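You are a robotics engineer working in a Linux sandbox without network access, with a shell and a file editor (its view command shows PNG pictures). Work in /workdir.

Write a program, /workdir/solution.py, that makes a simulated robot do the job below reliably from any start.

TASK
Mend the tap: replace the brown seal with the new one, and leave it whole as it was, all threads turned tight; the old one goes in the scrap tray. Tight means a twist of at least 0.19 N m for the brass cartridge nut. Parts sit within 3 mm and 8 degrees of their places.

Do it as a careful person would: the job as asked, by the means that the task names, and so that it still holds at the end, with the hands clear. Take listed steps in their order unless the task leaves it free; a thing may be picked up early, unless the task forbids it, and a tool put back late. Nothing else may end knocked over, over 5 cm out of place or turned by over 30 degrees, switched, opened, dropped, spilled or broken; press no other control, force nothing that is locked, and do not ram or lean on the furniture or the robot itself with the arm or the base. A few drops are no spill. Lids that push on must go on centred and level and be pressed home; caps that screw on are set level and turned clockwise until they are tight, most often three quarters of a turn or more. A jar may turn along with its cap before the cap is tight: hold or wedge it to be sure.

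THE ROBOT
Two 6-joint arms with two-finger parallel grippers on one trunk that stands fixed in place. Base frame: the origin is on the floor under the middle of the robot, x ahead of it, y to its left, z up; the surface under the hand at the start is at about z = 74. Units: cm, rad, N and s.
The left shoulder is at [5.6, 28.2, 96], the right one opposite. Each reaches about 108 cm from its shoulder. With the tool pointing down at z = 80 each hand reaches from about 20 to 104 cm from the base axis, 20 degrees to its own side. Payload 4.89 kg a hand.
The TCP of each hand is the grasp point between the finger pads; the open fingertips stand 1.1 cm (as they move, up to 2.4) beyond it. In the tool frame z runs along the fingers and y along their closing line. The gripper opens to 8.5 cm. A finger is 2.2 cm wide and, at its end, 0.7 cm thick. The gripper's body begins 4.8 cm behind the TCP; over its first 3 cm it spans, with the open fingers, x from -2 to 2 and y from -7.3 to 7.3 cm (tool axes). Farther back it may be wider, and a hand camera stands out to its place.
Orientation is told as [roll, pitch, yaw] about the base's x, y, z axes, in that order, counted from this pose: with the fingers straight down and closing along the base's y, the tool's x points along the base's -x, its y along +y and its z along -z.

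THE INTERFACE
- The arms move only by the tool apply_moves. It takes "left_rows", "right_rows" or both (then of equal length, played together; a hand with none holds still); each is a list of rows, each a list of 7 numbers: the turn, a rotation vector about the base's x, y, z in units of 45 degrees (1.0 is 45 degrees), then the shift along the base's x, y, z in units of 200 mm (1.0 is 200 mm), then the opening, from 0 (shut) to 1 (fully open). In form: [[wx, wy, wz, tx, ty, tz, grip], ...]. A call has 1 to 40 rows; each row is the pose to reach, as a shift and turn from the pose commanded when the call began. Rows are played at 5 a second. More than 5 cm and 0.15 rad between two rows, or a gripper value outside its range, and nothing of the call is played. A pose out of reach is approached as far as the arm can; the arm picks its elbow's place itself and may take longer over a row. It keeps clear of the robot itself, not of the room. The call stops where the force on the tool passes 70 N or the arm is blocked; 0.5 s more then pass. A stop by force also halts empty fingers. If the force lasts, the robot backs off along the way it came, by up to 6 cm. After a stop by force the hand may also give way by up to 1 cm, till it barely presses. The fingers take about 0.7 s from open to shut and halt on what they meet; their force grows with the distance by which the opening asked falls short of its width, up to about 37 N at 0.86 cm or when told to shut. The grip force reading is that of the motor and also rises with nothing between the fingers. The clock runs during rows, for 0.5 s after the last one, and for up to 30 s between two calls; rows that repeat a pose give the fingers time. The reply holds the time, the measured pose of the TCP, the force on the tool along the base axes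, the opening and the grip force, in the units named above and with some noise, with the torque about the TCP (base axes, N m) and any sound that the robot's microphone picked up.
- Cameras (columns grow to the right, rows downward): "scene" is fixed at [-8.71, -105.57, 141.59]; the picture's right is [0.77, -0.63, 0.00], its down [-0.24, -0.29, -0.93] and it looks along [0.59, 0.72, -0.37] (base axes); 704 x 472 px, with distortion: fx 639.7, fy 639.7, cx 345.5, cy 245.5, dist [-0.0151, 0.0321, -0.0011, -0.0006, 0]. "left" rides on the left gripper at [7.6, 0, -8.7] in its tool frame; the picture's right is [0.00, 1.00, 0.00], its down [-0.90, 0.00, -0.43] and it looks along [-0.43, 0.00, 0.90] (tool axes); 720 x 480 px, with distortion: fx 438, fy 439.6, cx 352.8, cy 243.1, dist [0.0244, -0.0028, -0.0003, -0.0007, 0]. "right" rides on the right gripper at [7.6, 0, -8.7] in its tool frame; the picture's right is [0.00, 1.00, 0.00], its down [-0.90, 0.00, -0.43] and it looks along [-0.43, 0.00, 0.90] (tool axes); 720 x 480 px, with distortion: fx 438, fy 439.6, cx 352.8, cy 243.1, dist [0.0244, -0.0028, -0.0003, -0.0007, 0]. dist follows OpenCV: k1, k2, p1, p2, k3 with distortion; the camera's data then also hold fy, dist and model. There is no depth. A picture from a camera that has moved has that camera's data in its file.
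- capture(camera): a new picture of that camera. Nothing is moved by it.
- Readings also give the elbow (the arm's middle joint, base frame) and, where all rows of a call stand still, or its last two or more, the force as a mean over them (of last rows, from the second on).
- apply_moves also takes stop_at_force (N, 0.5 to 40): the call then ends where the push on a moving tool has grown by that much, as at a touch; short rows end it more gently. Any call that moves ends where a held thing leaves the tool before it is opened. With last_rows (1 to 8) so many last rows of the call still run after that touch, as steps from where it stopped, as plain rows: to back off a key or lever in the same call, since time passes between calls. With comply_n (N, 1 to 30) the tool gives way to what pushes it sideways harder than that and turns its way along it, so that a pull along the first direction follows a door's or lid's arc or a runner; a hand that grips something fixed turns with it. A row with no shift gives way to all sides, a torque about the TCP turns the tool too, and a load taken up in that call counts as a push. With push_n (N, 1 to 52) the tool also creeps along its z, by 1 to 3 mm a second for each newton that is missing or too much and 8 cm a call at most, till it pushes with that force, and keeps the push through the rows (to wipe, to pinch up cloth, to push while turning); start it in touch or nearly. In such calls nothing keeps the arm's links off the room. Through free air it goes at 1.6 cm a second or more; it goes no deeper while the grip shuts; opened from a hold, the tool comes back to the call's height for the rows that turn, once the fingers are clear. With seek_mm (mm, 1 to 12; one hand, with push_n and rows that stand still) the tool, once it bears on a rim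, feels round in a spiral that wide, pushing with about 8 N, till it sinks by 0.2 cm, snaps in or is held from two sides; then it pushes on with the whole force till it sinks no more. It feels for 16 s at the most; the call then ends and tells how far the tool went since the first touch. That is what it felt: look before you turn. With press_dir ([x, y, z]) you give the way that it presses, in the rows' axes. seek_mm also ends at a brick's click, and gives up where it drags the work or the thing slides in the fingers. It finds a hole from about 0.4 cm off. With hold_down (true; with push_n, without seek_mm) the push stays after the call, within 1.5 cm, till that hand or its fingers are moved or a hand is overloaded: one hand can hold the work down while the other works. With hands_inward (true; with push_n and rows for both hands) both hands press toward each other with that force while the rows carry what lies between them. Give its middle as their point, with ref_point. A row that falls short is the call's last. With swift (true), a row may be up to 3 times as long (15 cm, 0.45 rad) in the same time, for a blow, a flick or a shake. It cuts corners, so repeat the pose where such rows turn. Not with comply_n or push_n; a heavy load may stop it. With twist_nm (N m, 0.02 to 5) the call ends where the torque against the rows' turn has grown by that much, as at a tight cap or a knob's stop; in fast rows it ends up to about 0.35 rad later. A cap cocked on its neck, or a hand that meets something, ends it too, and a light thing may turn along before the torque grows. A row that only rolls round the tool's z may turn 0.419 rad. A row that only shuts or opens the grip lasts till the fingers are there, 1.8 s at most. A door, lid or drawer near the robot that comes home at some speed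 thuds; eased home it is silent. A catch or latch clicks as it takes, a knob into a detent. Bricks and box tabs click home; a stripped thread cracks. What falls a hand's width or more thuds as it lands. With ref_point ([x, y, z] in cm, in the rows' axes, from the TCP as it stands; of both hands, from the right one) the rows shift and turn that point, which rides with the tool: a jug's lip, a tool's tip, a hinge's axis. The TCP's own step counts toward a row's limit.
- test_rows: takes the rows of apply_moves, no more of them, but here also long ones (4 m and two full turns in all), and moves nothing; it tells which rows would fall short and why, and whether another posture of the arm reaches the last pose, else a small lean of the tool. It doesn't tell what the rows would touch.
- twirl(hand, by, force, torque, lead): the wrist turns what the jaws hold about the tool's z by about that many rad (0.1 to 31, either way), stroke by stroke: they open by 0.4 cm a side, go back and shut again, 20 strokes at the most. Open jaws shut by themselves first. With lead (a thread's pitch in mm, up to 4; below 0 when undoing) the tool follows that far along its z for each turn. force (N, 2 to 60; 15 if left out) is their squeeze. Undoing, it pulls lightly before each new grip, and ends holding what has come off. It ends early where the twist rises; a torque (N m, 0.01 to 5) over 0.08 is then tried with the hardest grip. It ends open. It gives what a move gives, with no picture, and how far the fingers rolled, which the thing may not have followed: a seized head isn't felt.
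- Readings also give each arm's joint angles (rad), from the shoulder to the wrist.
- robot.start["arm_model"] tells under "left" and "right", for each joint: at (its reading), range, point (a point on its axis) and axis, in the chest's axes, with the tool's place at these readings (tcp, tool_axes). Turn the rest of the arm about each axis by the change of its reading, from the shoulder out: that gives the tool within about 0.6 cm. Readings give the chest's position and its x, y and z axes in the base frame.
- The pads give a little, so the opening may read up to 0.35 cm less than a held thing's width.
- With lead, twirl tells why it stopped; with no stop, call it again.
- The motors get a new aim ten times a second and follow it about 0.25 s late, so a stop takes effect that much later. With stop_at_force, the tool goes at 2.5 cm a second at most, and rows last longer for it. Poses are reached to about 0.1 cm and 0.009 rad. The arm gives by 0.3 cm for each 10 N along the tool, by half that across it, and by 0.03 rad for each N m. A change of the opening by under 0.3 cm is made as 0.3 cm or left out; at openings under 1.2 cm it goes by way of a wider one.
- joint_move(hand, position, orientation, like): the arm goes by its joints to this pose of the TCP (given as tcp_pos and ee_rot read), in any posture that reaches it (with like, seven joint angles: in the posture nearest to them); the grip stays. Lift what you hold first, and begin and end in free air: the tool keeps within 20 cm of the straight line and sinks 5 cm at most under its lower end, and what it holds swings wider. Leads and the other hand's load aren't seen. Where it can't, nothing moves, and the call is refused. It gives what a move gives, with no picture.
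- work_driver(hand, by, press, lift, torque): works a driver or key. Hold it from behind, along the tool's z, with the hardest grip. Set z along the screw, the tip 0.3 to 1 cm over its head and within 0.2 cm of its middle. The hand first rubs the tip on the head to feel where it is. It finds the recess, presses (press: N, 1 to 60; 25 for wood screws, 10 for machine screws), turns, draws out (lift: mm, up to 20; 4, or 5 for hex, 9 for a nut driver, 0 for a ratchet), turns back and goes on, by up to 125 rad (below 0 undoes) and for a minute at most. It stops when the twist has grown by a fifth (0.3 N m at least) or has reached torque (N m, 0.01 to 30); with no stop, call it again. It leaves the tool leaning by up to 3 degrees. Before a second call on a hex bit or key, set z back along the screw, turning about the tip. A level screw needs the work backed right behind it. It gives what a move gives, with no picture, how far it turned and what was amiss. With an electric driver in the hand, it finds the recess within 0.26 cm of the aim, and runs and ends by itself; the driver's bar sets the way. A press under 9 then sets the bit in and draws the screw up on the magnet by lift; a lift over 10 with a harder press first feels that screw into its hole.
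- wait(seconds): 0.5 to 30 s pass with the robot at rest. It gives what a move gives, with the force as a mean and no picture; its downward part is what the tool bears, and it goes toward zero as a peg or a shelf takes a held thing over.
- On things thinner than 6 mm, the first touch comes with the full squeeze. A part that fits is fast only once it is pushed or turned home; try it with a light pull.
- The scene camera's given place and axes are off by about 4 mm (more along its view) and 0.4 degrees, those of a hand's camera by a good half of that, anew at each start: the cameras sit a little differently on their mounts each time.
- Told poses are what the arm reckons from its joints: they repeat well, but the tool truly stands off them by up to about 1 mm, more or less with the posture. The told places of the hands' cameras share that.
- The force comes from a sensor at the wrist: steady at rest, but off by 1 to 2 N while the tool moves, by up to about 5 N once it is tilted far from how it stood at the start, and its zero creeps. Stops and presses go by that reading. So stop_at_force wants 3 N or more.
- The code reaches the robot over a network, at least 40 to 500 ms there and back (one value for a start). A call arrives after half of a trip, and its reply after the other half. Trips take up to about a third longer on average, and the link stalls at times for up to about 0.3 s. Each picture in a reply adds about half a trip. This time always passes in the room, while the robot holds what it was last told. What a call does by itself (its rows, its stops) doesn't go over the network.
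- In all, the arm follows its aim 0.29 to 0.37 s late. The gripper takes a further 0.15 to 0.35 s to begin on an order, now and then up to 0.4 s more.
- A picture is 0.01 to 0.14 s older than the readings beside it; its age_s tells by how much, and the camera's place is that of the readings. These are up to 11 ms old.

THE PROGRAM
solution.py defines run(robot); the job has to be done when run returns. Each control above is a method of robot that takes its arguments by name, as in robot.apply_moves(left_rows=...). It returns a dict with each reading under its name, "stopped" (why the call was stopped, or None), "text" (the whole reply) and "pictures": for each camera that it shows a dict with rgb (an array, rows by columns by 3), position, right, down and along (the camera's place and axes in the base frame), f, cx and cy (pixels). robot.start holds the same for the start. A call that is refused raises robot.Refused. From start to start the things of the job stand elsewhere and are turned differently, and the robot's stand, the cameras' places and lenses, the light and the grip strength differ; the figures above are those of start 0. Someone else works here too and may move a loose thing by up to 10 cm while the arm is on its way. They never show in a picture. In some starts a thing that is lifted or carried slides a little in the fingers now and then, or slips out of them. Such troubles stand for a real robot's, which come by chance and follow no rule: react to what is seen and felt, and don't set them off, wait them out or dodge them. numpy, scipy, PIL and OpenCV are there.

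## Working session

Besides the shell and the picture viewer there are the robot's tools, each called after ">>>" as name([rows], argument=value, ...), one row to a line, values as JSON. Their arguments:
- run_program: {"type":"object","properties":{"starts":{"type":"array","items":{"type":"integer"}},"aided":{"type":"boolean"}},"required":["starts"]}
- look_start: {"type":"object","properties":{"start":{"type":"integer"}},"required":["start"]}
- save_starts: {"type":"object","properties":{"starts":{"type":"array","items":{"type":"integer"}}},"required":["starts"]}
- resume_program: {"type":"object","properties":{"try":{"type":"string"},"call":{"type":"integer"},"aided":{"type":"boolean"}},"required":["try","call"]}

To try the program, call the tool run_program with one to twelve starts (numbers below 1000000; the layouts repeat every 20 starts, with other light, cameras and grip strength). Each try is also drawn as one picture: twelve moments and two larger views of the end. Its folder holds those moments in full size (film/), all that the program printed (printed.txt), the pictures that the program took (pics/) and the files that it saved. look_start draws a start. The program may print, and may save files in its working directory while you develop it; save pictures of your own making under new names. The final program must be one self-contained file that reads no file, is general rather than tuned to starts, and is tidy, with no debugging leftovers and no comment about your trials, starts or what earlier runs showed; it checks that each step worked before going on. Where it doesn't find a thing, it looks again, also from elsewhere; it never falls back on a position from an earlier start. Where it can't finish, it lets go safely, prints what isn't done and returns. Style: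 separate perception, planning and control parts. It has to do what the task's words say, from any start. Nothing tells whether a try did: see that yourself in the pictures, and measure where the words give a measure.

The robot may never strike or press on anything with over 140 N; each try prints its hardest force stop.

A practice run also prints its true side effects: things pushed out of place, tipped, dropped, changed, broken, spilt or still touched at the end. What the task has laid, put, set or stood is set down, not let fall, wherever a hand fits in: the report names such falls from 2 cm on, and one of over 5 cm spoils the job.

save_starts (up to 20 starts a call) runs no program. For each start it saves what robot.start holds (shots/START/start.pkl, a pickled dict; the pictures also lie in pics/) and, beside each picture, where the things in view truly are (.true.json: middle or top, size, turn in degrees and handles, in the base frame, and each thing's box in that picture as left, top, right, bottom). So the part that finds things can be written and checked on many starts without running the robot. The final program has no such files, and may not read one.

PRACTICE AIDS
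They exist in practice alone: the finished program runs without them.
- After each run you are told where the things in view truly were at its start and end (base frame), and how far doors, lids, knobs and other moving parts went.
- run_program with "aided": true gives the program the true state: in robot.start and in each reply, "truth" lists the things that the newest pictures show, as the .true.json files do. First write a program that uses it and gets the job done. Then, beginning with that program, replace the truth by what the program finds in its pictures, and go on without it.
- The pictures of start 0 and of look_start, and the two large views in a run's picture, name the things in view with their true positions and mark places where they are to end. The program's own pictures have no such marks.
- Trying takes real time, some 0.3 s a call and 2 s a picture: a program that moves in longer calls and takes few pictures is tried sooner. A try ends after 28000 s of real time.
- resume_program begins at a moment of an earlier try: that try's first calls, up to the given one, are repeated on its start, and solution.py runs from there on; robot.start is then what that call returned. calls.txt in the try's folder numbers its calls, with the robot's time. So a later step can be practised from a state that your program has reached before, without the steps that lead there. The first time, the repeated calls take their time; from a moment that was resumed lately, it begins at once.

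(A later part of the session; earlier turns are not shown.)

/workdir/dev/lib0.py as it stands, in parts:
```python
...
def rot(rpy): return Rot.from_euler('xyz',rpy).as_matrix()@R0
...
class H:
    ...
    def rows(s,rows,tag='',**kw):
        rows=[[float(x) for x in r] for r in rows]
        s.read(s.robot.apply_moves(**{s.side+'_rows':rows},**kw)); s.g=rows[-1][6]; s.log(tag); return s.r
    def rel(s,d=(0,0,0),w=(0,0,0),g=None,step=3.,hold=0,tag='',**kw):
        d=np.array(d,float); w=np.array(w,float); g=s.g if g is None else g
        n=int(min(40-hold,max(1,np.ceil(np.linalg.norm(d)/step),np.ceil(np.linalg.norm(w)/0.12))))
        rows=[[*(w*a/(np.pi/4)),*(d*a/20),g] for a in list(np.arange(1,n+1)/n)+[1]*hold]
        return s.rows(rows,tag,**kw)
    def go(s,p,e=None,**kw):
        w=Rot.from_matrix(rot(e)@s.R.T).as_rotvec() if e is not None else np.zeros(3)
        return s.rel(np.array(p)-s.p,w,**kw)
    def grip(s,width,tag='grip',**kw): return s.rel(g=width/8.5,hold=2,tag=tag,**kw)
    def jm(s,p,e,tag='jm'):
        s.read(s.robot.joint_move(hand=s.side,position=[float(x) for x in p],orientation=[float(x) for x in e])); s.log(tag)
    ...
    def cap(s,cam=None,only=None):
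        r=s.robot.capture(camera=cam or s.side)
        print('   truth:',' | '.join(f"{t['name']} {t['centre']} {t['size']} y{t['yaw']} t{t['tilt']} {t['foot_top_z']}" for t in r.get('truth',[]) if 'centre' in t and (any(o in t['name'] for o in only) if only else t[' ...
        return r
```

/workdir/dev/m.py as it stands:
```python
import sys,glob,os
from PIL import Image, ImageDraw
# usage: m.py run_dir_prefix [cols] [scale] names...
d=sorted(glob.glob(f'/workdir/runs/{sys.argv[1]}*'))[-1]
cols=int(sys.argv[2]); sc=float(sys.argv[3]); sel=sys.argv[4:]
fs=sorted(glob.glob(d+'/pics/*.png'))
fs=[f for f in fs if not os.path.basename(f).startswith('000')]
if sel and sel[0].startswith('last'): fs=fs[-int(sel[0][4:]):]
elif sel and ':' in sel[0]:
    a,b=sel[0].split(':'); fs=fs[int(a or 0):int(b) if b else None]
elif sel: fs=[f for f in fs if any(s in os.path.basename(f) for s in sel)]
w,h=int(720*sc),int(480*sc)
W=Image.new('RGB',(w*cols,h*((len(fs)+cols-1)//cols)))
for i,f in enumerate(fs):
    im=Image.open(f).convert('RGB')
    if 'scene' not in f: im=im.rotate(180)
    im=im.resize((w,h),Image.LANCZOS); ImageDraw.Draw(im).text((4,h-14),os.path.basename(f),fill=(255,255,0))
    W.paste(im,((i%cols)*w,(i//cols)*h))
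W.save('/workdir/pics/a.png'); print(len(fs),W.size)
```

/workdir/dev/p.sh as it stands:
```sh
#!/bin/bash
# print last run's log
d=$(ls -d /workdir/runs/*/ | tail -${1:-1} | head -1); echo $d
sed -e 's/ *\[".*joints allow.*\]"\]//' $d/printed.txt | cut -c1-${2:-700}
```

>>> resume_program(try="005_start3", call=77, aided=true)

```text
start 3: the program ran to its end; ended at 230 s after 4 calls; force stops 0; side effects: none; picture: runs/006_start3/film.png
truly, at the start (base frame, cm): new seal middle [53.5, -27.1, 75.7], turned -123.0 degrees; chrome spout middle [60.0, 2.6, 81.0], turned -140.0 degrees; white bearing ring middle [63.0, -1.0, 83.2], turned -90.0 degrees; chrome dome middle [63.0, -1.0, 85.4], turned -90.0 degrees; tap lever middle [59.7, -1.0, 88.7], turned -90.0 degrees; brown seal middle [63.0, -1.0, 79.0], turned -90.0 degrees; scrap tray top [66.0, 29.0, 74.4], turned -90.0 degrees; seal rest middle [53.5, -27.1, 74.7], turned -123.0 degrees; scrap tray middle [66.0, 29.0, 75.2], turned -90.0 degrees; tap leaflet middle [88.0, -25.1, 87.3], turned -80.0 degrees
truly, at the end (base frame, cm): new seal middle [53.5, -27.1, 75.7], turned -123.0 degrees; chrome spout middle [60.0, 2.6, 81.0], turned -140.0 degrees; white bearing ring middle [63.0, -1.0, 83.2], turned -90.0 degrees; chrome dome middle [65.9, -18.0, 75.8], turned -90.0 degrees; blue cartridge middle [63.0, -1.0, 86.0], turned -90.0 degrees; brass cartridge nut middle [63.0, -1.0, 85.6], turned -124.0 degrees; tap lever middle [44.7, -13.0, 75.3], turned -90.0 degrees; brown seal middle [63.0, -1.0, 79.0], turned -90.0 degrees; scrap tray top [66.0, 29.0, 74.4], turned -90.0 degrees; scrap tray middle [66.0, 29.0, 75.2], turned -90.0 degrees; seal rest middle [53.5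, -27.1, 74.7], turned -123.0 degrees; tap leaflet middle [88.0, -25.1, 87.3], turned -80.0 degrees
grip       t152.7 p[62.93, -0.86, 86.81] e[0.002, -0.007, 2.403] f[0.0, -0.4, -0.3] t[0.02, -0.02, -0.01] w6.24 gf0.0  
           t157.2 p[63.1, -1.11, 87.15] e[0.005, 0.005, 0.297] f[-0.7, -0.5, -0.1] t[0.05, -0.12, -0.01] w6.24 gf0.0  
twirl      t229.2 p[62.94, -0.92, 87.68] e[-0.009, 0.003, 3.089] f[1.0, -0.6, -0.3] t[0.07, 0.12, -0.02] w7.33 gf0.1  ['fingers rolled: -15.359', 'strokes: 6']
77.36062169075012
grip_width: 8.51
left_grip_force: 0.1
left_joint angles: [-0.147, 0.386, 0.0, 1.894, 2.1, 0.688, -1.799]
left_elbow: [21.88, 43.7, 135.39]
right_tcp_pos: [62.94, -0.92, 87.68]
right_ee_rot: [-0.009, 0.003, 3.089]
right_force: [1.0, -0.6, -0.3]
right_mean force: [0.92, -0.55, -0.31]
right_torque: [0.07, 0.12, -0.02]
right_grip_width: 7.33
right_grip_force: 0.1
right_joint angles: [0.431, 0.613, 0.0, 1.463, 2.082, 1.566, -2.658]
right_elbow: [27.88, -31.23, 130.81]
chest position: [-0.0, 0.0, 96.0]
chest axes: [[1.0, 0.0, 0.0], [0.0, 1.0, 0.0], [0.0, 0.0, 1.0]]
fingers rolled: -15.359
strokes: 6
   truth: brass cartridge nut [63.0, -1.0, 85.6] [4.9, 4.9, 3.0] y-124.0 t0 [84.1, 87.1]
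```

```bash
cd /workdir; tail -1 runs/006*/calls.txt; cat > dev/e.py <<'EOF'
def roll(h,a,**kw):
    n=int(np.ceil(abs(a)/0.41))
    ax=-h.R[:,2]
    return h.rows([[*(ax*a*k/n/(np.pi/4)),0,0,0,h.g] for k in list(range(1,n+1))+[n]],'roll',**kw)
def run(robot):
    R=H(robot,'right'); L=H(robot,'left')
    c=np.array([62.98,-0.93])
    R.go([*c,87.1],[0,0,3.0],g=6.2/8.5)
    for s in range(3):
        roll(R,-5.1)
        R.go([*c,87.1+s*0.12],[0,0,-2.1])
        R.grip(0)
        R.rel([0,0,0.2],hold=2)
        z=R.p[2]
        for i in range(5):
            roll(R,1.02)
            if R.f[2]>-1.5:
                R.rel([0,0,0.15],hold=2,tag='pull')
            if R.p[2]>z+0.3: break
        R.cap('left',only=['nut'])
        if R.p[2]>z+0.3: break
        R.grip(6.2)
EOF
cat dev/lib0.py dev/e.py > solution.py
```

```text
81 229.4 s capture
```

>>> resume_program(try="006_start3", call=81, aided=true)

```text
start 3: the program ran to its end; ended at 249 s after 11 calls; force stops 0; side effects: tap nut is still touched; picture: runs/007_start3/film.png
truly, at the start (base frame, cm): new seal middle [53.5, -27.1, 75.7], turned -123.0 degrees; chrome spout middle [60.0, 2.6, 81.0], turned -140.0 degrees; white bearing ring middle [63.0, -1.0, 83.2], turned -90.0 degrees; chrome dome middle [63.0, -1.0, 85.4], turned -90.0 degrees; tap lever middle [59.7, -1.0, 88.7], turned -90.0 degrees; brown seal middle [63.0, -1.0, 79.0], turned -90.0 degrees; scrap tray top [66.0, 29.0, 74.4], turned -90.0 degrees; seal rest middle [53.5, -27.1, 74.7], turned -123.0 degrees; scrap tray middle [66.0, 29.0, 75.2], turned -90.0 degrees; tap leaflet middle [88.0, -25.1, 87.3], turned -80.0 degrees
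truly, at the end (base frame, cm): new seal middle [53.5, -27.1, 75.7], turned -123.0 degrees; chrome spout middle [60.0, 2.6, 81.0], turned -140.0 degrees; white bearing ring middle [63.0, -1.0, 83.2], turned -90.0 degrees; chrome dome middle [65.9, -18.0, 75.8], turned -90.0 degrees; blue cartridge middle [63.0, -1.0, 86.0], turned -90.0 degrees; brass cartridge nut middle [63.0, -1.0, 86.0], turned 52.0 degrees; tap lever middle [44.7, -13.0, 75.3], turned -90.0 degrees; brown seal middle [63.0, -1.0, 79.0], turned -90.0 degrees; scrap tray middle [66.0, 29.0, 75.2], turned -90.0 degrees; seal rest middle [53.5, -27.1, 74.7], turned -123.0 degrees; tap leaflet middle [88.0, -25.1, 87.3], turned -80.0 degrees
           t231.4 p[62.99, -0.9, 87.07] e[0.002, 0.002, 3.0] f[0.1, -0.5, -0.1] t[0.05, 0.03, -0.01] w6.24 gf0.0  
roll       t235.1 p[63.0, -0.91, 87.08] e[0.003, -0.003, -2.103] f[0.2, -1.3, -0.6] t[0.17, 0.02, -0.03] w6.24 gf0.0  
           t236.2 p[63.0, -0.91, 87.07] e[0.003, -0.003, -2.101] f[0.0, -1.1, -0.5] t[0.14, -0.01, -0.02] w6.24 gf0.1  
grip       t238.8 p[62.98, -0.91, 87.19] e[0.0, 0.0, -2.101] f[-0.1, -0.3, 2.5] t[0.02, 0.0, -0.01] w4.93 gf36.7  
           t240.3 p[62.98, -0.91, 87.19] e[0.0, 0.0, -2.1] f[0.3, 0.0, -2.7] t[0.03, -0.02, 0.0] w4.93 gf36.9  
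roll       t242.0 p[62.97, -0.96, 87.32] e[0.003, 0.002, -1.078] f[0.3, 0.3, -1.1] t[0.13, 0.02, -0.03] w4.93 gf36.5  
pull       t243.5 p[62.96, -0.95, 87.49] e[0.003, 0.0, -1.078] f[0.1, 0.1, -0.9] t[-0.05, 0.0, -0.03] w4.93 gf36.0  
roll       t245.2 p[62.97, -0.95, 87.48] e[-0.002, -0.005, -0.058] f[-0.5, -0.6, -1.5] t[0.07, -0.07, -0.04] w4.93 gf36.6  
roll       t246.9 p[62.97, -0.94, 87.44] e[-0.004, 0.0, 0.967] f[0.0, -0.1, -1.0] t[0.0, 0.01, -0.03] w4.93 gf36.6  
pull       t248.5 p[62.98, -0.95, 87.62] e[-0.004, 0.0, 0.965] f[-0.1, -0.6, -0.8] t[0.06, -0.03, -0.02] w4.93 gf36.0  
   truth: brass cartridge nut [63.0, -1.0, 86.0] [4.9, 4.9, 3.0] y52.0 t0 [84.5, 87.6]
```

```bash
cd /workdir; tail -1 runs/007*/calls.txt; cat >> dev/lib0.py <<'EOF'
def roll(h,a,**kw):
    n=int(np.ceil(abs(a)/0.41))
    ax=-h.R[:,2]
    return h.rows([[*(ax*a*k/n/(np.pi/4)),0,0,0,h.g] for k in list(range(1,n+1))+[n]],'roll',**kw)
EOF
cat > dev/e.py <<'EOF'
def run(robot):
    R=H(robot,'right'); L=H(robot,'left')
    c=np.array([62.98,-0.93])
    R.go([*c,95],step=1)
    roll(R,-R.e[2])
    R.cap(only=['nut'])
    R.go([c[0]-17,c[1]-2,95],[0,0,0])
    R.go([c[0]-17,c[1]-2,78.5])
    R.rel([0,0,-3],step=0.2,stop_at_force=4)
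    R.grip(7.2)
    R.rel([0,0,16])
    R.go([*c,93],[0,0,0])
    R.cap(only=['nut','cartridge','ring']); L.cap(only=['nut'])
    L.go([c[0]+1,c[1]+10,86.5],[0,-1.05,-1.57])
    L.cap(only=['cartridge','ring'])
    R.go([*c,84.95],[0,0,0],g=6.4/8.5,step=1,stop_at_force=5)
    L.cap(only=['cartridge','ring'])
EOF
cat dev/lib0.py dev/e.py > solution.py
```

```text
92 248.7 s capture
```

>>> resume_program(try="007_start3", call=92, aided=true)

```text
start 3: the program ran to its end; ended at 274 s after 15 calls; force stops 0; side effects: none; picture: runs/008_start3/film.png
truly, at the start (base frame, cm): new seal middle [53.5, -27.1, 75.7], turned -123.0 degrees; chrome spout middle [60.0, 2.6, 81.0], turned -140.0 degrees; white bearing ring middle [63.0, -1.0, 83.2], turned -90.0 degrees; chrome dome middle [63.0, -1.0, 85.4], turned -90.0 degrees; tap lever middle [59.7, -1.0, 88.7], turned -90.0 degrees; brown seal middle [63.0, -1.0, 79.0], turned -90.0 degrees; scrap tray top [66.0, 29.0, 74.4], turned -90.0 degrees; seal rest middle [53.5, -27.1, 74.7], turned -123.0 degrees; scrap tray middle [66.0, 29.0, 75.2], turned -90.0 degrees; tap leaflet middle [88.0, -25.1, 87.3], turned -80.0 degrees
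truly, at the end (base frame, cm): new seal middle [53.5, -27.1, 75.7], turned -123.0 degrees; chrome spout middle [60.0, 2.6, 81.0], turned -140.0 degrees; white bearing ring middle [63.0, -1.0, 83.2], turned -90.0 degrees; chrome dome middle [65.9, -18.0, 75.8], turned -90.0 degrees; blue cartridge middle [63.0, -1.0, 86.0], turned -90.0 degrees; brass cartridge nut middle [46.1, -3.0, 75.5], turned -4.0 degrees; tap lever middle [44.7, -13.0, 75.3], turned -90.0 degrees; brown seal middle [63.0, -1.0, 79.0], turned -90.0 degrees; scrap tray middle [66.0, 29.0, 75.2], turned -90.0 degrees; seal rest middle [53.5, -27.1, 74.7], turned -123.0 degrees; tap leaflet middle [88.0, -25.1, 87.3], turned -80.0 degrees
           t251.4 p[62.99, -0.93, 95.04] e[-0.002, 0.0, 0.965] f[0.0, -0.8, -1.0] t[0.08, -0.02, -0.05] w4.93 gf37.0  
roll       t253.1 p[63.02, -0.93, 95.08] e[-0.003, 0.002, 0.003] f[0.4, -0.1, -1.1] t[0.01, 0.03, -0.05] w4.93 gf36.6  
   truth: brass cartridge nut [63.0, -1.0, 93.5] [4.9, 4.9, 3.0] y-3.0 t0 [92.0, 95.0]
           t255.6 p[45.92, -2.96, 94.92] e[-0.004, 0.002, -0.005] f[-0.3, -1.1, -0.6] t[0.14, -0.06, -0.02] w4.93 gf36.6  
           t257.7 p[46.04, -2.91, 78.54] e[-0.002, 0.002, -0.005] f[0.2, -0.7, -0.7] t[0.11, -0.01, 0.0] w4.93 gf36.1  
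           t260.5 p[46.05, -2.89, 77.07] e[-0.002, 0.002, -0.005] f[0.0, -1.0, 0.3] t[0.11, -0.03, 0.01] w4.93 gf36.9 stopped in row 10 (right hand): the force on the tool changed by as much as was asked; the commanded pose now  
grip       t262.6 p[46.05, -2.89, 77.08] e[-0.002, 0.002, -0.005] f[-0.2, -0.6, 0.3] t[0.05, -0.05, 0.0] w7.23 gf0.1  
           t264.7 p[45.98, -2.93, 93.09] e[-0.002, 0.002, -0.005] f[0.0, -0.1, 0.2] t[-0.02, 0.0, -0.03] w7.23 gf0.0  
           t266.8 p[62.97, -0.87, 92.92] e[0.002, -0.002, 0.004] f[-0.4, 0.2, -0.5] t[-0.06, -0.08, -0.02] w7.23 gf0.1  
   truth: white bearing ring [63.0, -1.0, 83.2] [5.2, 5.2, 0.7] y-90.0 t1 [82.8, 83.6] | blue cartridge [63.0, -1.0, 86.0] [3.5, 3.5, 6.4] y-90.0 t1 [82.8, 89.2] | brass cartridge nut [46.1, -3.0, 75.5] [4.9, 4.9, 3.0] y-4.0 t0 [74.0, 77.0]
   truth: brass cartridge nut [46.1, -3.0, 75.5] [4.9, 4.9, 3.0] y-4.0 t0 [74.0, 77.0]
           t269.3 p[63.91, 9.01, 86.5] e[0.002, -1.047, -1.576] f[2.2, -0.7, 0.8] t[0.14, 0.16, -0.22] w8.51 gf0.1  
   truth: white bearing ring [63.0, -1.0, 83.2] [5.2, 5.2, 0.7] y-90.0 t1 [82.8, 83.6] | blue cartridge [63.0, -1.0, 86.0] [3.5, 3.5, 6.4] y-90.0 t1 [82.8, 89.2] | brass cartridge nut [46.1, -3.0, 75.5] [4.9, 4.9, 3.0] y-4.0 t0 [74.0, 77.0]
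           t273.9 p[62.99, -0.96, 85.06] e[0.002, -0.003, -0.005] f[0.1, 0.0, 0.2] t[-0.02, 0.0, -0.02] w6.43 gf0.0  
   truth: white bearing ring [63.0, -1.0, 83.2] [5.2, 5.2, 0.7] y-90.0 t1 [82.8, 83.6] | blue cartridge [63.0, -1.0, 86.0] [3.5, 3.5, 6.4] y-90.0 t1 [82.8, 89.2] | brass cartridge nut [46.1, -3.0, 75.5] [4.9, 4.9, 3.0] y-4.0 t0 [74.0, 77.0]
```

```bash
cd /workdir; python3 dev/m.py 008 2 1 last5; tail -1 runs/008*/calls.txt
```

```text
5 (1440, 1440)
107 274.1 s capture
```

View /workdir/pics/a.png

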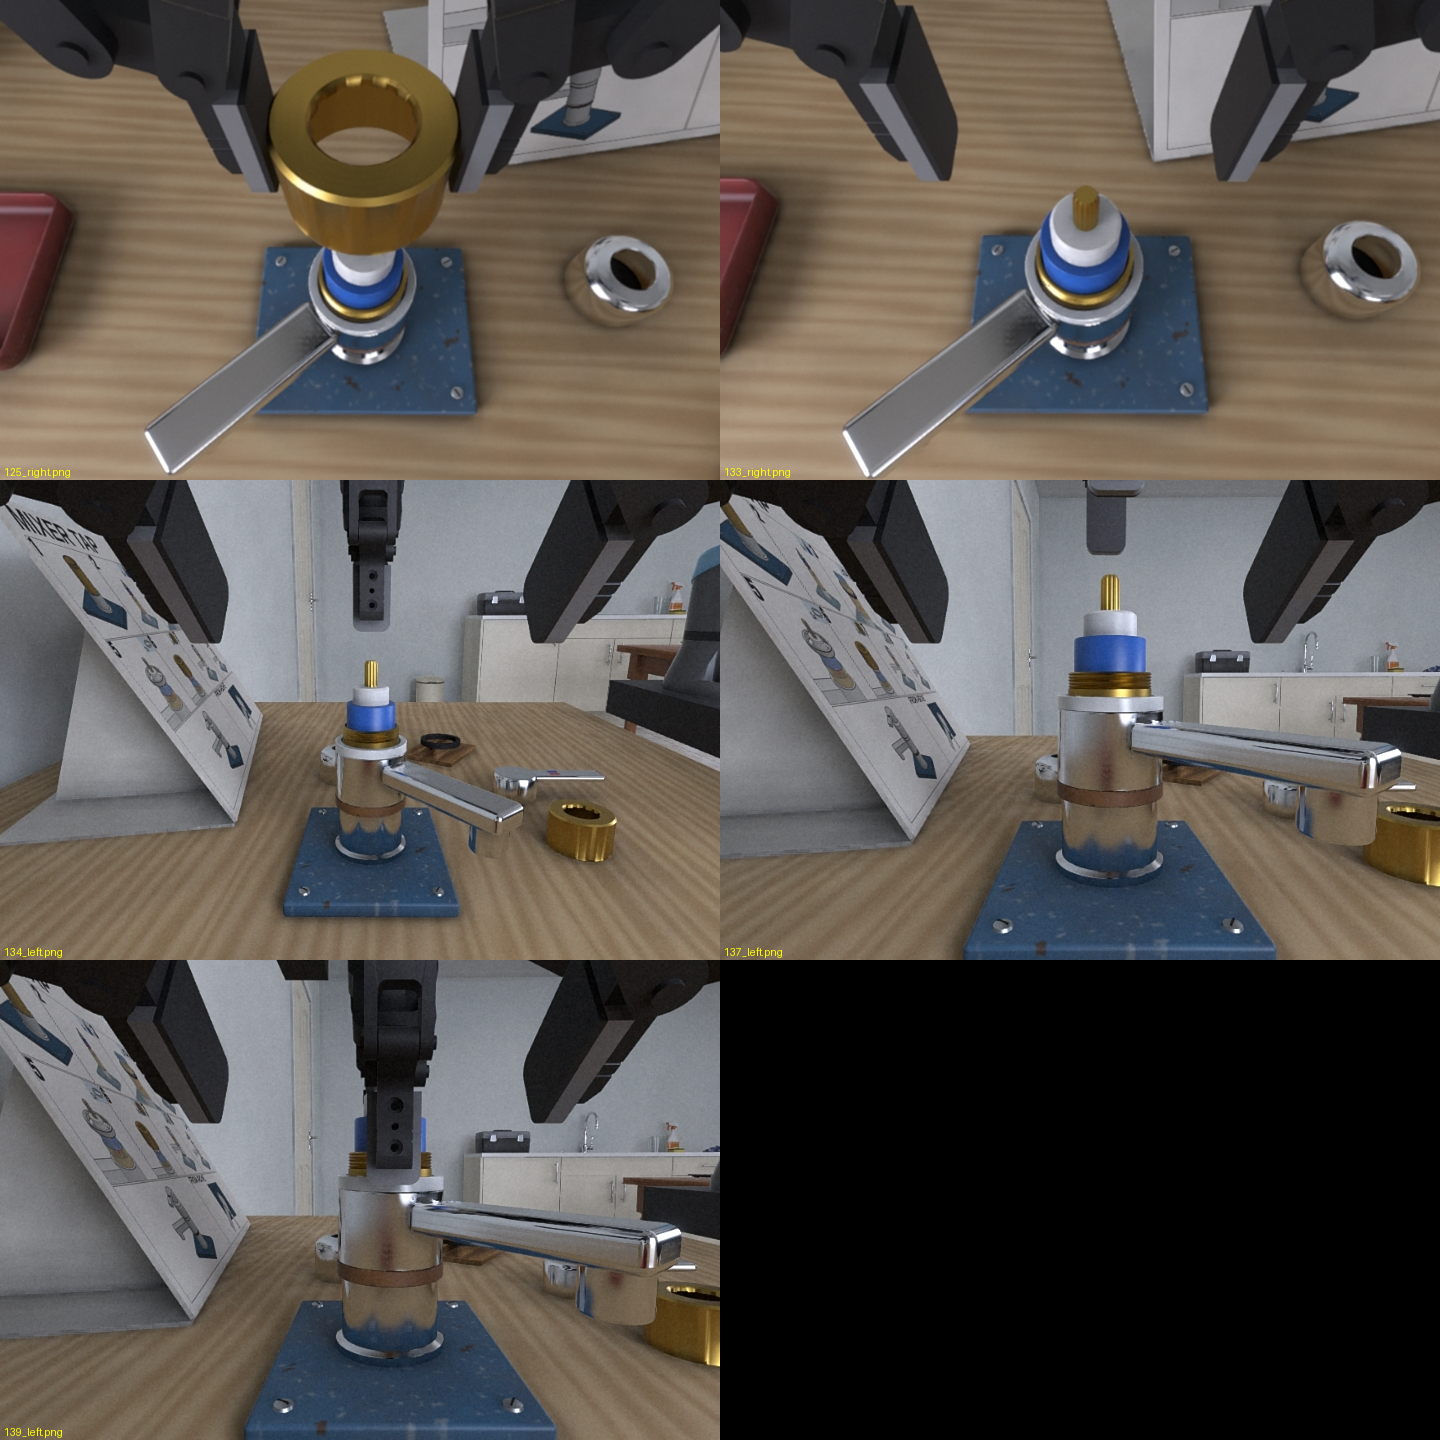

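```bash
cd /workdir; cat >> dev/lib0.py <<'EOF'
def tcp_for(pt,e,depth):
    return np.array(pt)-rot(e)[:,2]*depth
EOF
cat > dev/e.py <<'EOF'
def run(robot):
    R=H(robot,'right'); L=H(robot,'left')
    c=np.array([62.98,-0.95])
    L.go([c[0]+1,c[1]+19,93],[0,-0.9,-1.57])
    R.go([*c,85.0],[0,0,0],hold=2)
    R.grip(0)
    R.rel([0,0,1],step=0.2,hold=2)
    R.cap('left',only=['ring','spout','cartridge'])
    R.rel([0,0,8],step=1,hold=2)
    R.cap(only=['ring','spout','cartridge'])
    R.go([c[0]+3,c[1]-26,94])
    R.go([c[0]+3,c[1]-26,77.5])
    R.rel([0,0,-3],step=0.2,stop_at_force=4)
    R.grip(7.2)
    R.rel([0,0,16])
    R.cap(only=['ring'])
    a=np.radians(130); u=np.array([np.cos(a),np.sin(a)])
    e=[0,0,a-np.pi]
    R.go([*(c+5*u),94],e,g=0.5)
    R.go([*(c+5*u),83.6],e,step=1,stop_at_force=5)
    R.cap('left',only=['spout'])
    R.grip(0)
    R.rel([0,0,1],step=0.2,hold=2)
    R.rel([0,0,10],step=0.5,hold=2,stop_at_force=8)
    R.cap(only=['seal','spout','cartridge'])
    R.cap('left',only=['spout'])
EOF
cat dev/lib0.py dev/e.py > solution.py
```

```text
(no output)
```

>>> resume_program(try="008_start3", call=107, aided=true)

```text
start 3: the program ran to its end; ended at 317 s after 21 calls; force stops 0; side effects: tap spout is still touched; picture: runs/009_start3/film.png
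truly, at the start (base frame, cm): new seal middle [53.5, -27.1, 75.7], turned -123.0 degrees; chrome spout middle [60.0, 2.6, 81.0], turned -140.0 degrees; white bearing ring middle [63.0, -1.0, 83.2], turned -90.0 degrees; chrome dome middle [63.0, -1.0, 85.4], turned -90.0 degrees; tap lever middle [59.7, -1.0, 88.7], turned -90.0 degrees; brown seal middle [63.0, -1.0, 79.0], turned -90.0 degrees; scrap tray top [66.0, 29.0, 74.4], turned -90.0 degrees; seal rest middle [53.5, -27.1, 74.7], turned -123.0 degrees; scrap tray middle [66.0, 29.0, 75.2], turned -90.0 degrees; tap leaflet middle [88.0, -25.1, 87.3], turned -80.0 degrees
truly, at the end (base frame, cm): new seal middle [53.5, -27.1, 75.7], turned -123.0 degrees; chrome spout middle [60.0, 2.5, 92.0], turned -140.0 degrees; white bearing ring middle [66.0, -27.0, 74.3], turned -89.0 degrees; chrome dome middle [65.9, -18.0, 75.8], turned -90.0 degrees; blue cartridge middle [63.0, -1.0, 86.0], turned -90.0 degrees; brass cartridge nut middle [46.1, -3.0, 75.5], turned -4.0 degrees; tap lever middle [44.7, -13.0, 75.3], turned -90.0 degrees; brown seal middle [63.0, -1.0, 78.9], turned -90.0 degrees; scrap tray middle [66.0, 29.0, 75.2], turned -90.0 degrees; seal rest middle [53.5, -27.1, 74.7], turned -123.0 degrees; tap leaflet middle [88.0, -25.1, 87.3], turned -80.0 degrees; flow meter middle [56.2, 55.9, 79.3], turned -90.0 degrees
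, 75.5] [4.9, 4.9, 3.0] y-4.0 t0 [74.0, 77.0]
           t285.2 p[62.98, -0.94, 93.97] e[-0.005, -0.002, -0.002] f[-0.2, -0.1, -0.3] t[-0.02, -0.06, -0.05] w5.18 gf36.5  
   truth: chrome spout [60.0, 2.5, 81.0] [5.2, 14.4, 3.5] y-140.0 t1 [79.1, 82.9] | white bearing ring [63.0, -1.1, 92.2] [5.2, 5.2, 0.7] y-89.0 t1 [91.8, 92.6] | blue cartridge [63.0, -1.0, 86.0] [3.5, 3.5, 6.4] y-90.0 t1 [82.8, 89.2] | brass cartridge nut [46.1, -3.0, 75.5] [4.9, 4.9, 3.0] y-4.0 t0 [74.0, 77.0]
           t288.4 p[65.96, -27.0, 94.0] e[-0.005, -0.004, -0.004] f[0.2, -0.4, 0.1] t[0.04, 0.03, -0.03] w5.18 gf36.0  
           t290.6 p[65.92, -26.96, 77.52] e[-0.005, -0.004, -0.002] f[-0.3, -0.4, -0.5] t[0.04, -0.07, -0.01] w5.18 gf36.3  
           t293.1 p[65.99, -26.95, 76.15] e[-0.005, -0.004, -0.004] f[-0.1, -0.4, 0.5] t[0.06, -0.04, 0.0] w5.18 gf36.2 stopped in row 9 (right hand): the force on the tool changed by as much as was asked; the commanded pose now l 
grip       t295.2 p[65.98, -26.95, 76.15] e[-0.005, -0.004, -0.002] f[0.0, -0.3, 0.1] t[0.01, -0.02, 0.0] w7.2 gf0.0  
           t297.4 p[65.91, -26.95, 92.18] e[-0.003, 0.002, -0.002] f[0.5, -0.2, 0.2] t[0.01, 0.05, -0.04] w7.2 gf0.1  
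   truth: white bearing ring [66.0, -27.0, 74.3] [5.2, 5.2, 0.7] y-89.0 t0 [74.0, 74.7]
           t300.9 p[59.84, 2.97, 94.02] e[-0.002, 0.002, -0.871] f[0.0, 0.2, -0.5] t[-0.03, -0.05, -0.03] w4.29 gf0.0  
           t305.9 p[59.82, 2.83, 83.52] e[0.0, 0.002, -0.871] f[0.0, -1.3, 0.3] t[0.14, -0.03, -0.03] w4.29 gf0.1  
   truth: chrome spout [60.0, 2.5, 81.0] [5.2, 14.4, 3.5] y-140.0 t1 [79.1, 82.9]
grip       t308.3 p[59.8, 2.84, 83.54] e[0.004, -0.003, -0.869] f[0.1, -0.1, 0.1] t[0.05, -0.07, -0.01] w2.59 gf36.9  
           t310.6 p[59.79, 2.84, 84.48] e[0.003, -0.002, -0.871] f[-0.7, -0.1, -3.0] t[0.03, -0.12, -0.06] w2.59 gf37.0  
           t316.0 p[59.77, 2.84, 94.54] e[0.003, -0.002, -0.871] f[0.5, -0.6, -2.8] t[0.09, 0.08, -0.04] w2.59 gf37.0  
   truth: new seal [53.5, -27.1, 75.7] [5.3, 5.3, 0.7] y-123.0 t0 [75.4, 76.1] | chrome spout [60.0, 2.5, 92.0] [5.2, 14.4, 3.5] y-140.0 t1 [90.1, 93.9] | blue cartridge [63.0, -1.0, 86.0] [3.5, 3.5, 6.4] y-90.0 t1 [82.8, 89.2] | brass cartridge nut [46.1, -3.0, 75.5] [4.9, 4.9, 3.0] y-4.0 t0 [74.0, 77.0] | brown seal [63.0, -1.0, 78.9] [5.3, 5.3, 0.7] y-90.0 t0 [78.6, 79.3] | seal rest [53.5, -27.1, 74.7] [9.0, 7.0, 1.4] y-123.0 t0 [74.0, 75.4]
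   truth: chrome spout [60.0, 2.5, 92.0] [5.2, 14.4, 3.5] y-140.0 t1 [90.1, 93.9]
```

```bash
cd /workdir; python3 dev/m.py 009 2 1 last6; tail -1 runs/009*/calls.txt; dev/p.sh 1 400 | head -12
```

```text
6 (1440, 1440)
128 316.6 s capture
/workdir/runs/009_start3/
           t276.0 p[63.96, 18.09, 93.05] e[0.005, -0.902, -1.569] f[1.9, -1.0, 1.0] t[0.2, 0.16, -0.18] w8.51 gf0.1  
           t277.5 p[63.0, -0.96, 84.93] e[-0.007, -0.002, -0.005] f[-0.2, -0.3, 0.5] t[0.01, -0.04, -0.02] w6.43 gf0.1  
grip       t279.6 p[63.0, -0.94, 84.95] e[-0.005, -0.002, -0.002] f[-1.0, 0.1, 0.3] t[0.0, -0.15, -0.01] w5.18 gf36.4  
           t281.9 p[63.0, -0.94, 85.91] e[-0.005, -0.002, -0.002] f[0.2, 0.1, -0.4] t[-0.02, 0.01, -0.03] w5.18 gf36.6  
   truth: chrome spout [60.0, 2.5, 81.0] [5.2, 14.4, 3.5] y-140.0 t1 [79.1, 82.9] | white bearing ring [63.0, -1.0, 84.1] [5.2, 5.2, 0.7] y-89.0 t1 [83.7, 84.5] | blue cartridge [63.0, -1.0, 86.0] [3.5, 3.5, 6.4] y-90.0 t1 [82.8, 89.2] | brass cartridge nut [46.1, -3.0, 75.5] [4.9, 4.9, 3.0] y-4.0 t0 [74.0, 77.0]
           t285.2 p[62.98, -0.94, 93.97] e[-0.005, -0.002, -0.002] f[-0.2, -0.1, -0.3] t[-0.02, -0.06, -0.05] w5.18 gf36.5  
   truth: chrome spout [60.0, 2.5, 81.0] [5.2, 14.4, 3.5] y-140.0 t1 [79.1, 82.9] | white bearing ring [63.0, -1.1, 92.2] [5.2, 5.2, 0.7] y-89.0 t1 [91.8, 92.6] | blue cartridge [63.0, -1.0, 86.0] [3.5, 3.5, 6.4] y-90.0 t1 [82.8, 89.2] | brass cartridge nut [46.1, -3.0, 75.5] [4.9, 4.9, 3.0] y-4.0 t0 [74.0, 77.0]
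           t288.4 p[65.96, -27.0, 94.0] e[-0.005, -0.004, -0.004] f[0.2, -0.4, 0.1] t[0.04, 0.03, -0.03] w5.18 gf36.0  
           t290.6 p[65.92, -26.96, 77.52] e[-0.005, -0.004, -0.002] f[-0.3, -0.4, -0.5] t[0.04, -0.07, -0.01] w5.18 gf36.3  
           t293.1 p[65.99, -26.95, 76.15] e[-0.005, -0.004, -0.004] f[-0.1, -0.4, 0.5] t[0.06, -0.04, 0.0] w5.18 gf36.2 stopped in row 9 (right hand): the force on the tool changed by as much as was asked; the commanded pose now l 
grip       t295.2 p[65.98, -26.95, 76.15] e[-0.005, -0.004, -0.002] f[0.0, -0.3, 0.1] t[0.01, -0.02, 0.0] w7.2 gf0.0  
```

View /workdir/pics/a.png

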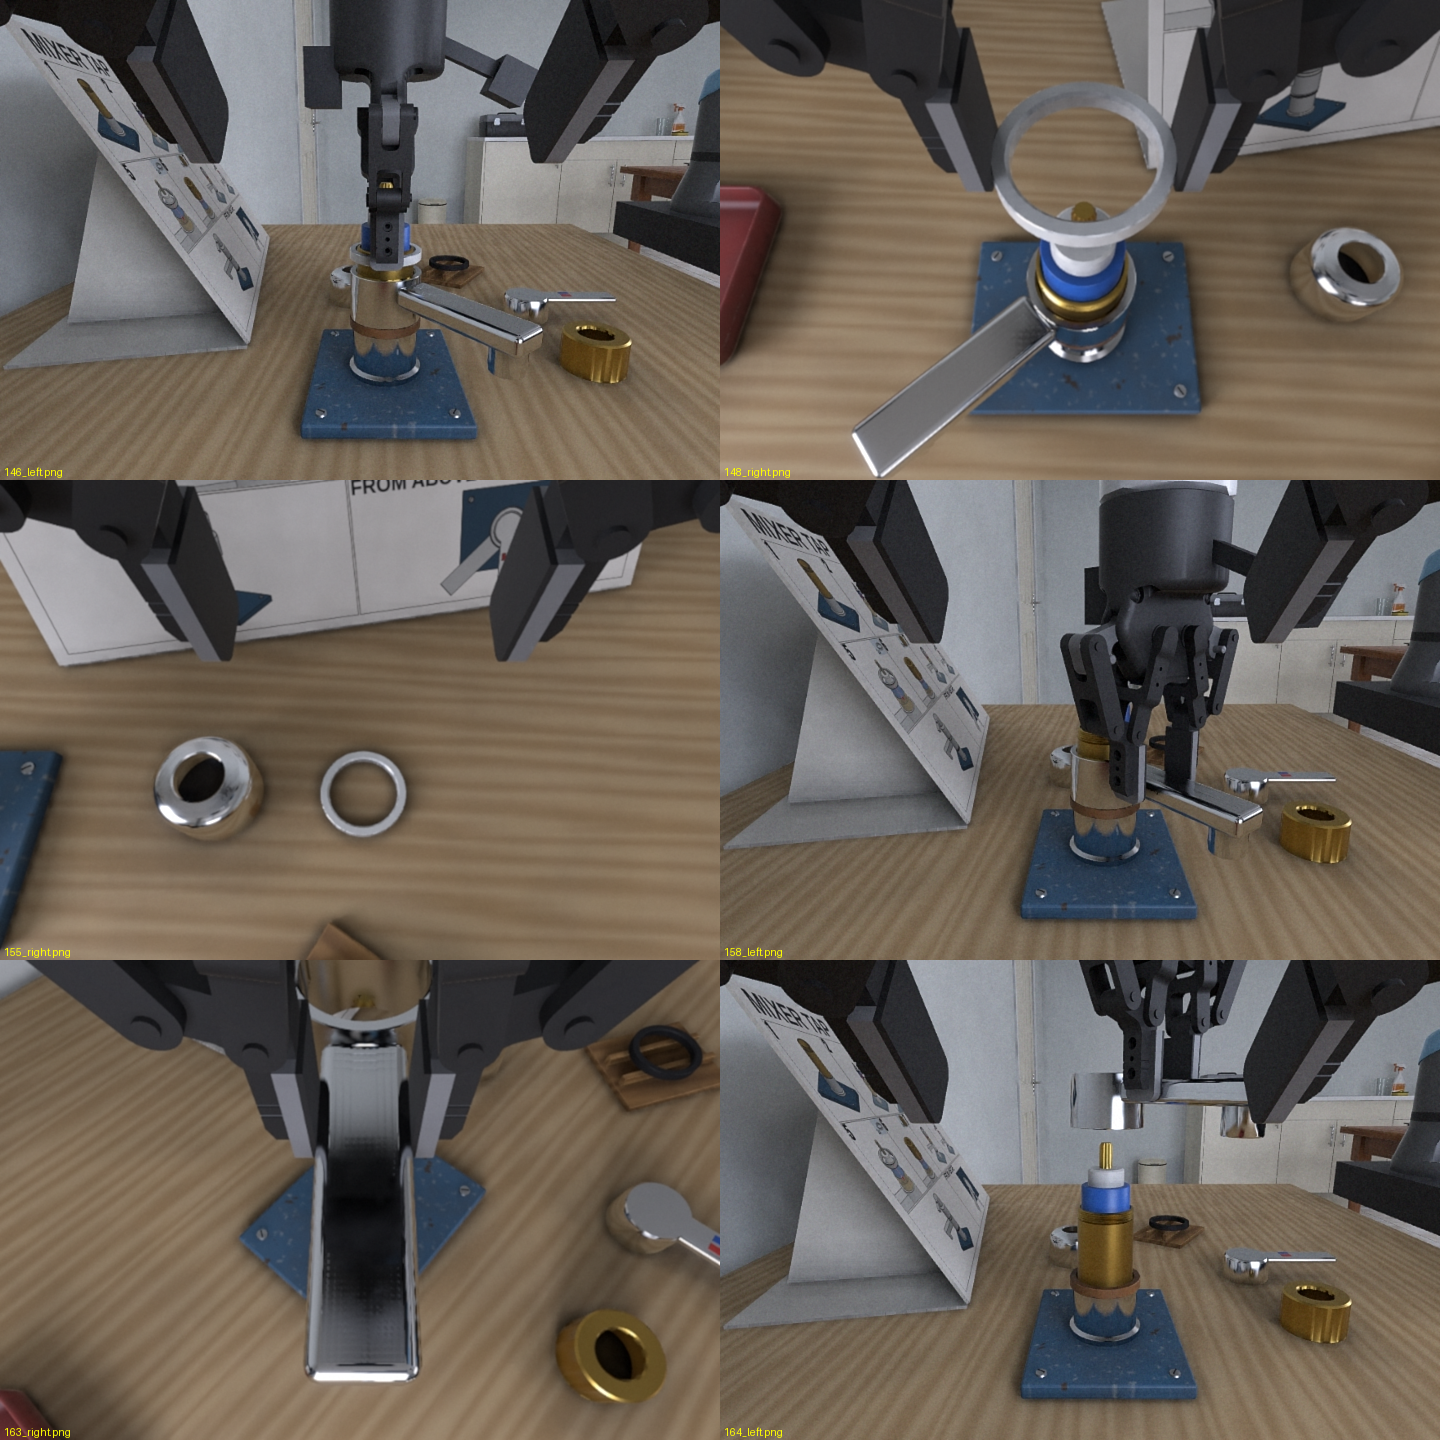

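```bash
cd /workdir; cat > dev/e.py <<'EOF'
def run(robot):
    R=H(robot,'right'); L=H(robot,'left')
    c=np.array([62.98,-0.95])
    L.jm([c[0]-5,c[1]+35,105],[0,0,0])
    R.rel([-10,10,0])
    R.go([*R.p[:2],80])
    R.rel([0,0,-3],step=0.2,stop_at_force=4)
    R.grip(4.5)
    R.rel([0,0,15])
    R.cap(only=['spout'])
    L.jm([c[0]+1,c[1]+19,93],[0,-0.9,-1.57])
    e=[0,-0.75,0.3]
    pt=np.array([*c,78.95])
    R.go(tcp_for(pt+[0,0,14],e,1.2),e,g=7/8.5)
    R.go(tcp_for(pt,e,1.2),e,step=1,stop_at_force=4)
    R.cap(only=['brown']); L.cap(only=['brown'])
    for w in (5.5,5.15,4.8,4.4,0):
        R.grip(w)
    R.rel([0,0,1],step=0.2,hold=2)
    R.rel([0,0,11],step=0.5,hold=2,stop_at_force=8)
    R.cap(only=['brown']); L.cap(only=['brown'])
EOF
cat dev/lib0.py dev/e.py > solution.py
```

```text
(no output)
```

>>> resume_program(try="009_start3", call=128, aided=true)

```text
start 3: the program ran to its end; ended at 362 s after 21 calls; force stops 0; side effects: tap old seal is still touched; picture: runs/010_start3/film.png
truly, at the start (base frame, cm): new seal middle [53.5, -27.1, 75.7], turned -123.0 degrees; chrome spout middle [60.0, 2.6, 81.0], turned -140.0 degrees; white bearing ring middle [63.0, -1.0, 83.2], turned -90.0 degrees; chrome dome middle [63.0, -1.0, 85.4], turned -90.0 degrees; tap lever middle [59.7, -1.0, 88.7], turned -90.0 degrees; brown seal middle [63.0, -1.0, 79.0], turned -90.0 degrees; scrap tray top [66.0, 29.0, 74.4], turned -90.0 degrees; seal rest middle [53.5, -27.1, 74.7], turned -123.0 degrees; scrap tray middle [66.0, 29.0, 75.2], turned -90.0 degrees; tap leaflet middle [88.0, -25.1, 87.3], turned -80.0 degrees
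truly, at the end (base frame, cm): new seal middle [53.5, -27.1, 75.7], turned -123.0 degrees; chrome spout middle [50.0, 12.5, 75.7], turned -140.0 degrees; white bearing ring middle [66.0, -27.0, 74.3], turned -89.0 degrees; chrome dome middle [65.9, -18.0, 75.8], turned -90.0 degrees; blue cartridge middle [63.0, -1.0, 86.0], turned -90.0 degrees; brass cartridge nut middle [46.1, -3.0, 75.5], turned -4.0 degrees; tap lever middle [44.7, -13.0, 75.3], turned -90.0 degrees; brown seal middle [63.2, -0.9, 89.5], turned -90.0 degrees; scrap tray middle [66.0, 29.0, 75.2], turned -90.0 degrees; seal rest middle [53.5, -27.1, 74.7], turned -123.0 degrees; tap leaflet middle [88.0, -25.1, 87.3], turned -80.0 degrees; brass air vent middle [62.6, 55.9, 79.1], turned -90.0 degrees; flow meter middle [56.2, 55.9, 79.3], turned -90.0 degrees
jm         t319.8 p[58.01, 34.06, 105.02] e[-0.002, -0.002, 0.002] f[0.3, -0.1, -0.6] t[0.05, 0.03, 0.03] w8.51 gf0.1  
           t321.7 p[49.8, 12.82, 94.59] e[0.004, -0.002, -0.871] f[0.7, -0.4, -3.2] t[0.06, 0.11, -0.02] w2.59 gf37.4  
           t323.6 p[49.76, 12.85, 79.98] e[0.004, -0.002, -0.871] f[0.0, -0.4, -2.4] t[0.05, 0.01, -0.02] w2.59 gf36.9  
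           t326.6 p[49.78, 12.81, 78.27] e[0.004, -0.002, -0.871] f[0.1, -0.8, -2.3] t[0.12, 0.0, 0.0] w2.59 gf36.4 stopped in row 11 (right hand): the force on the tool changed by as much as was asked; the commanded pose now  
grip       t328.6 p[49.78, 12.81, 78.27] e[0.004, -0.002, -0.871] f[-0.1, -0.9, -0.3] t[0.09, -0.02, 0.01] w4.54 gf0.1  
           t330.5 p[49.75, 12.82, 93.31] e[0.004, -0.002, -0.871] f[0.0, -1.1, -0.7] t[0.12, -0.05, -0.04] w4.54 gf0.0  
   truth: chrome spout [50.0, 12.5, 75.7] [5.2, 14.4, 3.5] y-140.0 t1 [73.8, 77.6]
jm         t334.0 p[64.01, 18.06, 93.06] e[-0.003, -0.902, -1.569] f[1.7, -0.7, 0.5] t[0.13, 0.16, -0.16] w8.51 gf0.1  
           t337.3 p[62.22, -1.19, 93.81] e[-0.005, -0.749, 0.302] f[-1.3, 1.4, -0.7] t[-0.17, -0.25, -0.18] w7.04 gf0.0  
           t343.8 p[62.17, -1.16, 79.83] e[0.005, -0.752, 0.293] f[-0.8, 0.8, -0.6] t[-0.11, -0.17, -0.12] w7.04 gf0.1  
   truth: brown seal [63.0, -1.0, 78.9] [5.3, 5.3, 0.7] y-90.0 t0 [78.6, 79.3]
   truth: brown seal [63.0, -1.0, 78.9] [5.3, 5.3, 0.7] y-90.0 t0 [78.6, 79.3]
grip       t346.5 p[62.17, -1.16, 79.8] e[0.005, -0.752, 0.293] f[-1.0, 0.8, -0.7] t[-0.1, -0.22, -0.12] w5.57 gf0.0  
grip       t348.0 p[62.18, -1.16, 79.8] e[0.005, -0.752, 0.293] f[-0.8, 0.8, -1.0] t[-0.09, -0.21, -0.11] w5.28 gf3.3  
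grip       t349.9 p[62.17, -1.16, 79.8] e[0.005, -0.752, 0.293] f[-0.9, 0.6, -0.7] t[-0.07, -0.21, -0.1] w5.28 gf19.9  
grip       t351.6 p[62.18, -1.16, 79.8] e[0.005, -0.752, 0.293] f[-1.0, 0.9, -0.9] t[-0.1, -0.23, -0.12] w5.25 gf35.4  
grip       t353.1 p[62.18, -1.16, 79.8] e[0.005, -0.752, 0.293] f[-0.8, 0.9, -0.7] t[-0.11, -0.2, -0.12] w5.25 gf36.3  
           t355.4 p[62.16, -1.16, 80.82] e[0.005, -0.752, 0.293] f[-0.8, 1.1, 0.0] t[-0.15, -0.14, -0.17] w5.25 gf35.5  
           t361.2 p[62.16, -1.16, 91.81] e[0.005, -0.752, 0.293] f[-1.4, 1.7, -0.7] t[-0.2, -0.25, -0.21] w2.53 gf36.1  
   truth: brown seal [63.2, -0.9, 89.5] [5.3, 5.3, 0.7] y-90.0 t1 [89.1, 89.9]
   truth: brown seal [63.2, -0.9, 89.5] [5.3, 5.3, 0.7] y-90.0 t1 [89.1, 89.9]
```

```bash
cd /workdir; python3 dev/m.py 010 2 1 last5; tail -1 runs/010*/calls.txt; dev/p.sh 1 300 | head -8
```

```text
5 (1440, 1440)
149 361.8 s capture
/workdir/runs/010_start3/
jm         t319.8 p[58.01, 34.06, 105.02] e[-0.002, -0.002, 0.002] f[0.3, -0.1, -0.6] t[0.05, 0.03, 0.03] w8.51 gf0.1  
           t321.7 p[49.8, 12.82, 94.59] e[0.004, -0.002, -0.871] f[0.7, -0.4, -3.2] t[0.06, 0.11, -0.02] w2.59 gf37.4  
           t323.6 p[49.76, 12.85, 79.98] e[0.004, -0.002, -0.871] f[0.0, -0.4, -2.4] t[0.05, 0.01, -0.02] w2.59 gf36.9  
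           t326.6 p[49.78, 12.81, 78.27] e[0.004, -0.002, -0.871] f[0.1, -0.8, -2.3] t[0.12, 0.0, 0.0] w2.59 gf36.4 stopped in row 11 (right hand): the force on the tool changed by as much as was asked; the commanded pose now  
grip       t328.6 p[49.78, 12.81, 78.27] e[0.004, -0.002, -0.871] f[-0.1, -0.9, -0.3] t[0.09, -0.02, 0.01] w4.54 gf0.1  
           t330.5 p[49.75, 12.82, 93.31] e[0.004, -0.002, -0.871] f[0.0, -1.1, -0.7] t[0.12, -0.05, -0.04] w4.54 gf0.0  
   truth: chrome spout [50.0, 12.5, 75.7] [5.2, 14.4, 3.5] y-140.0 t1 [73.8, 77.6]
```

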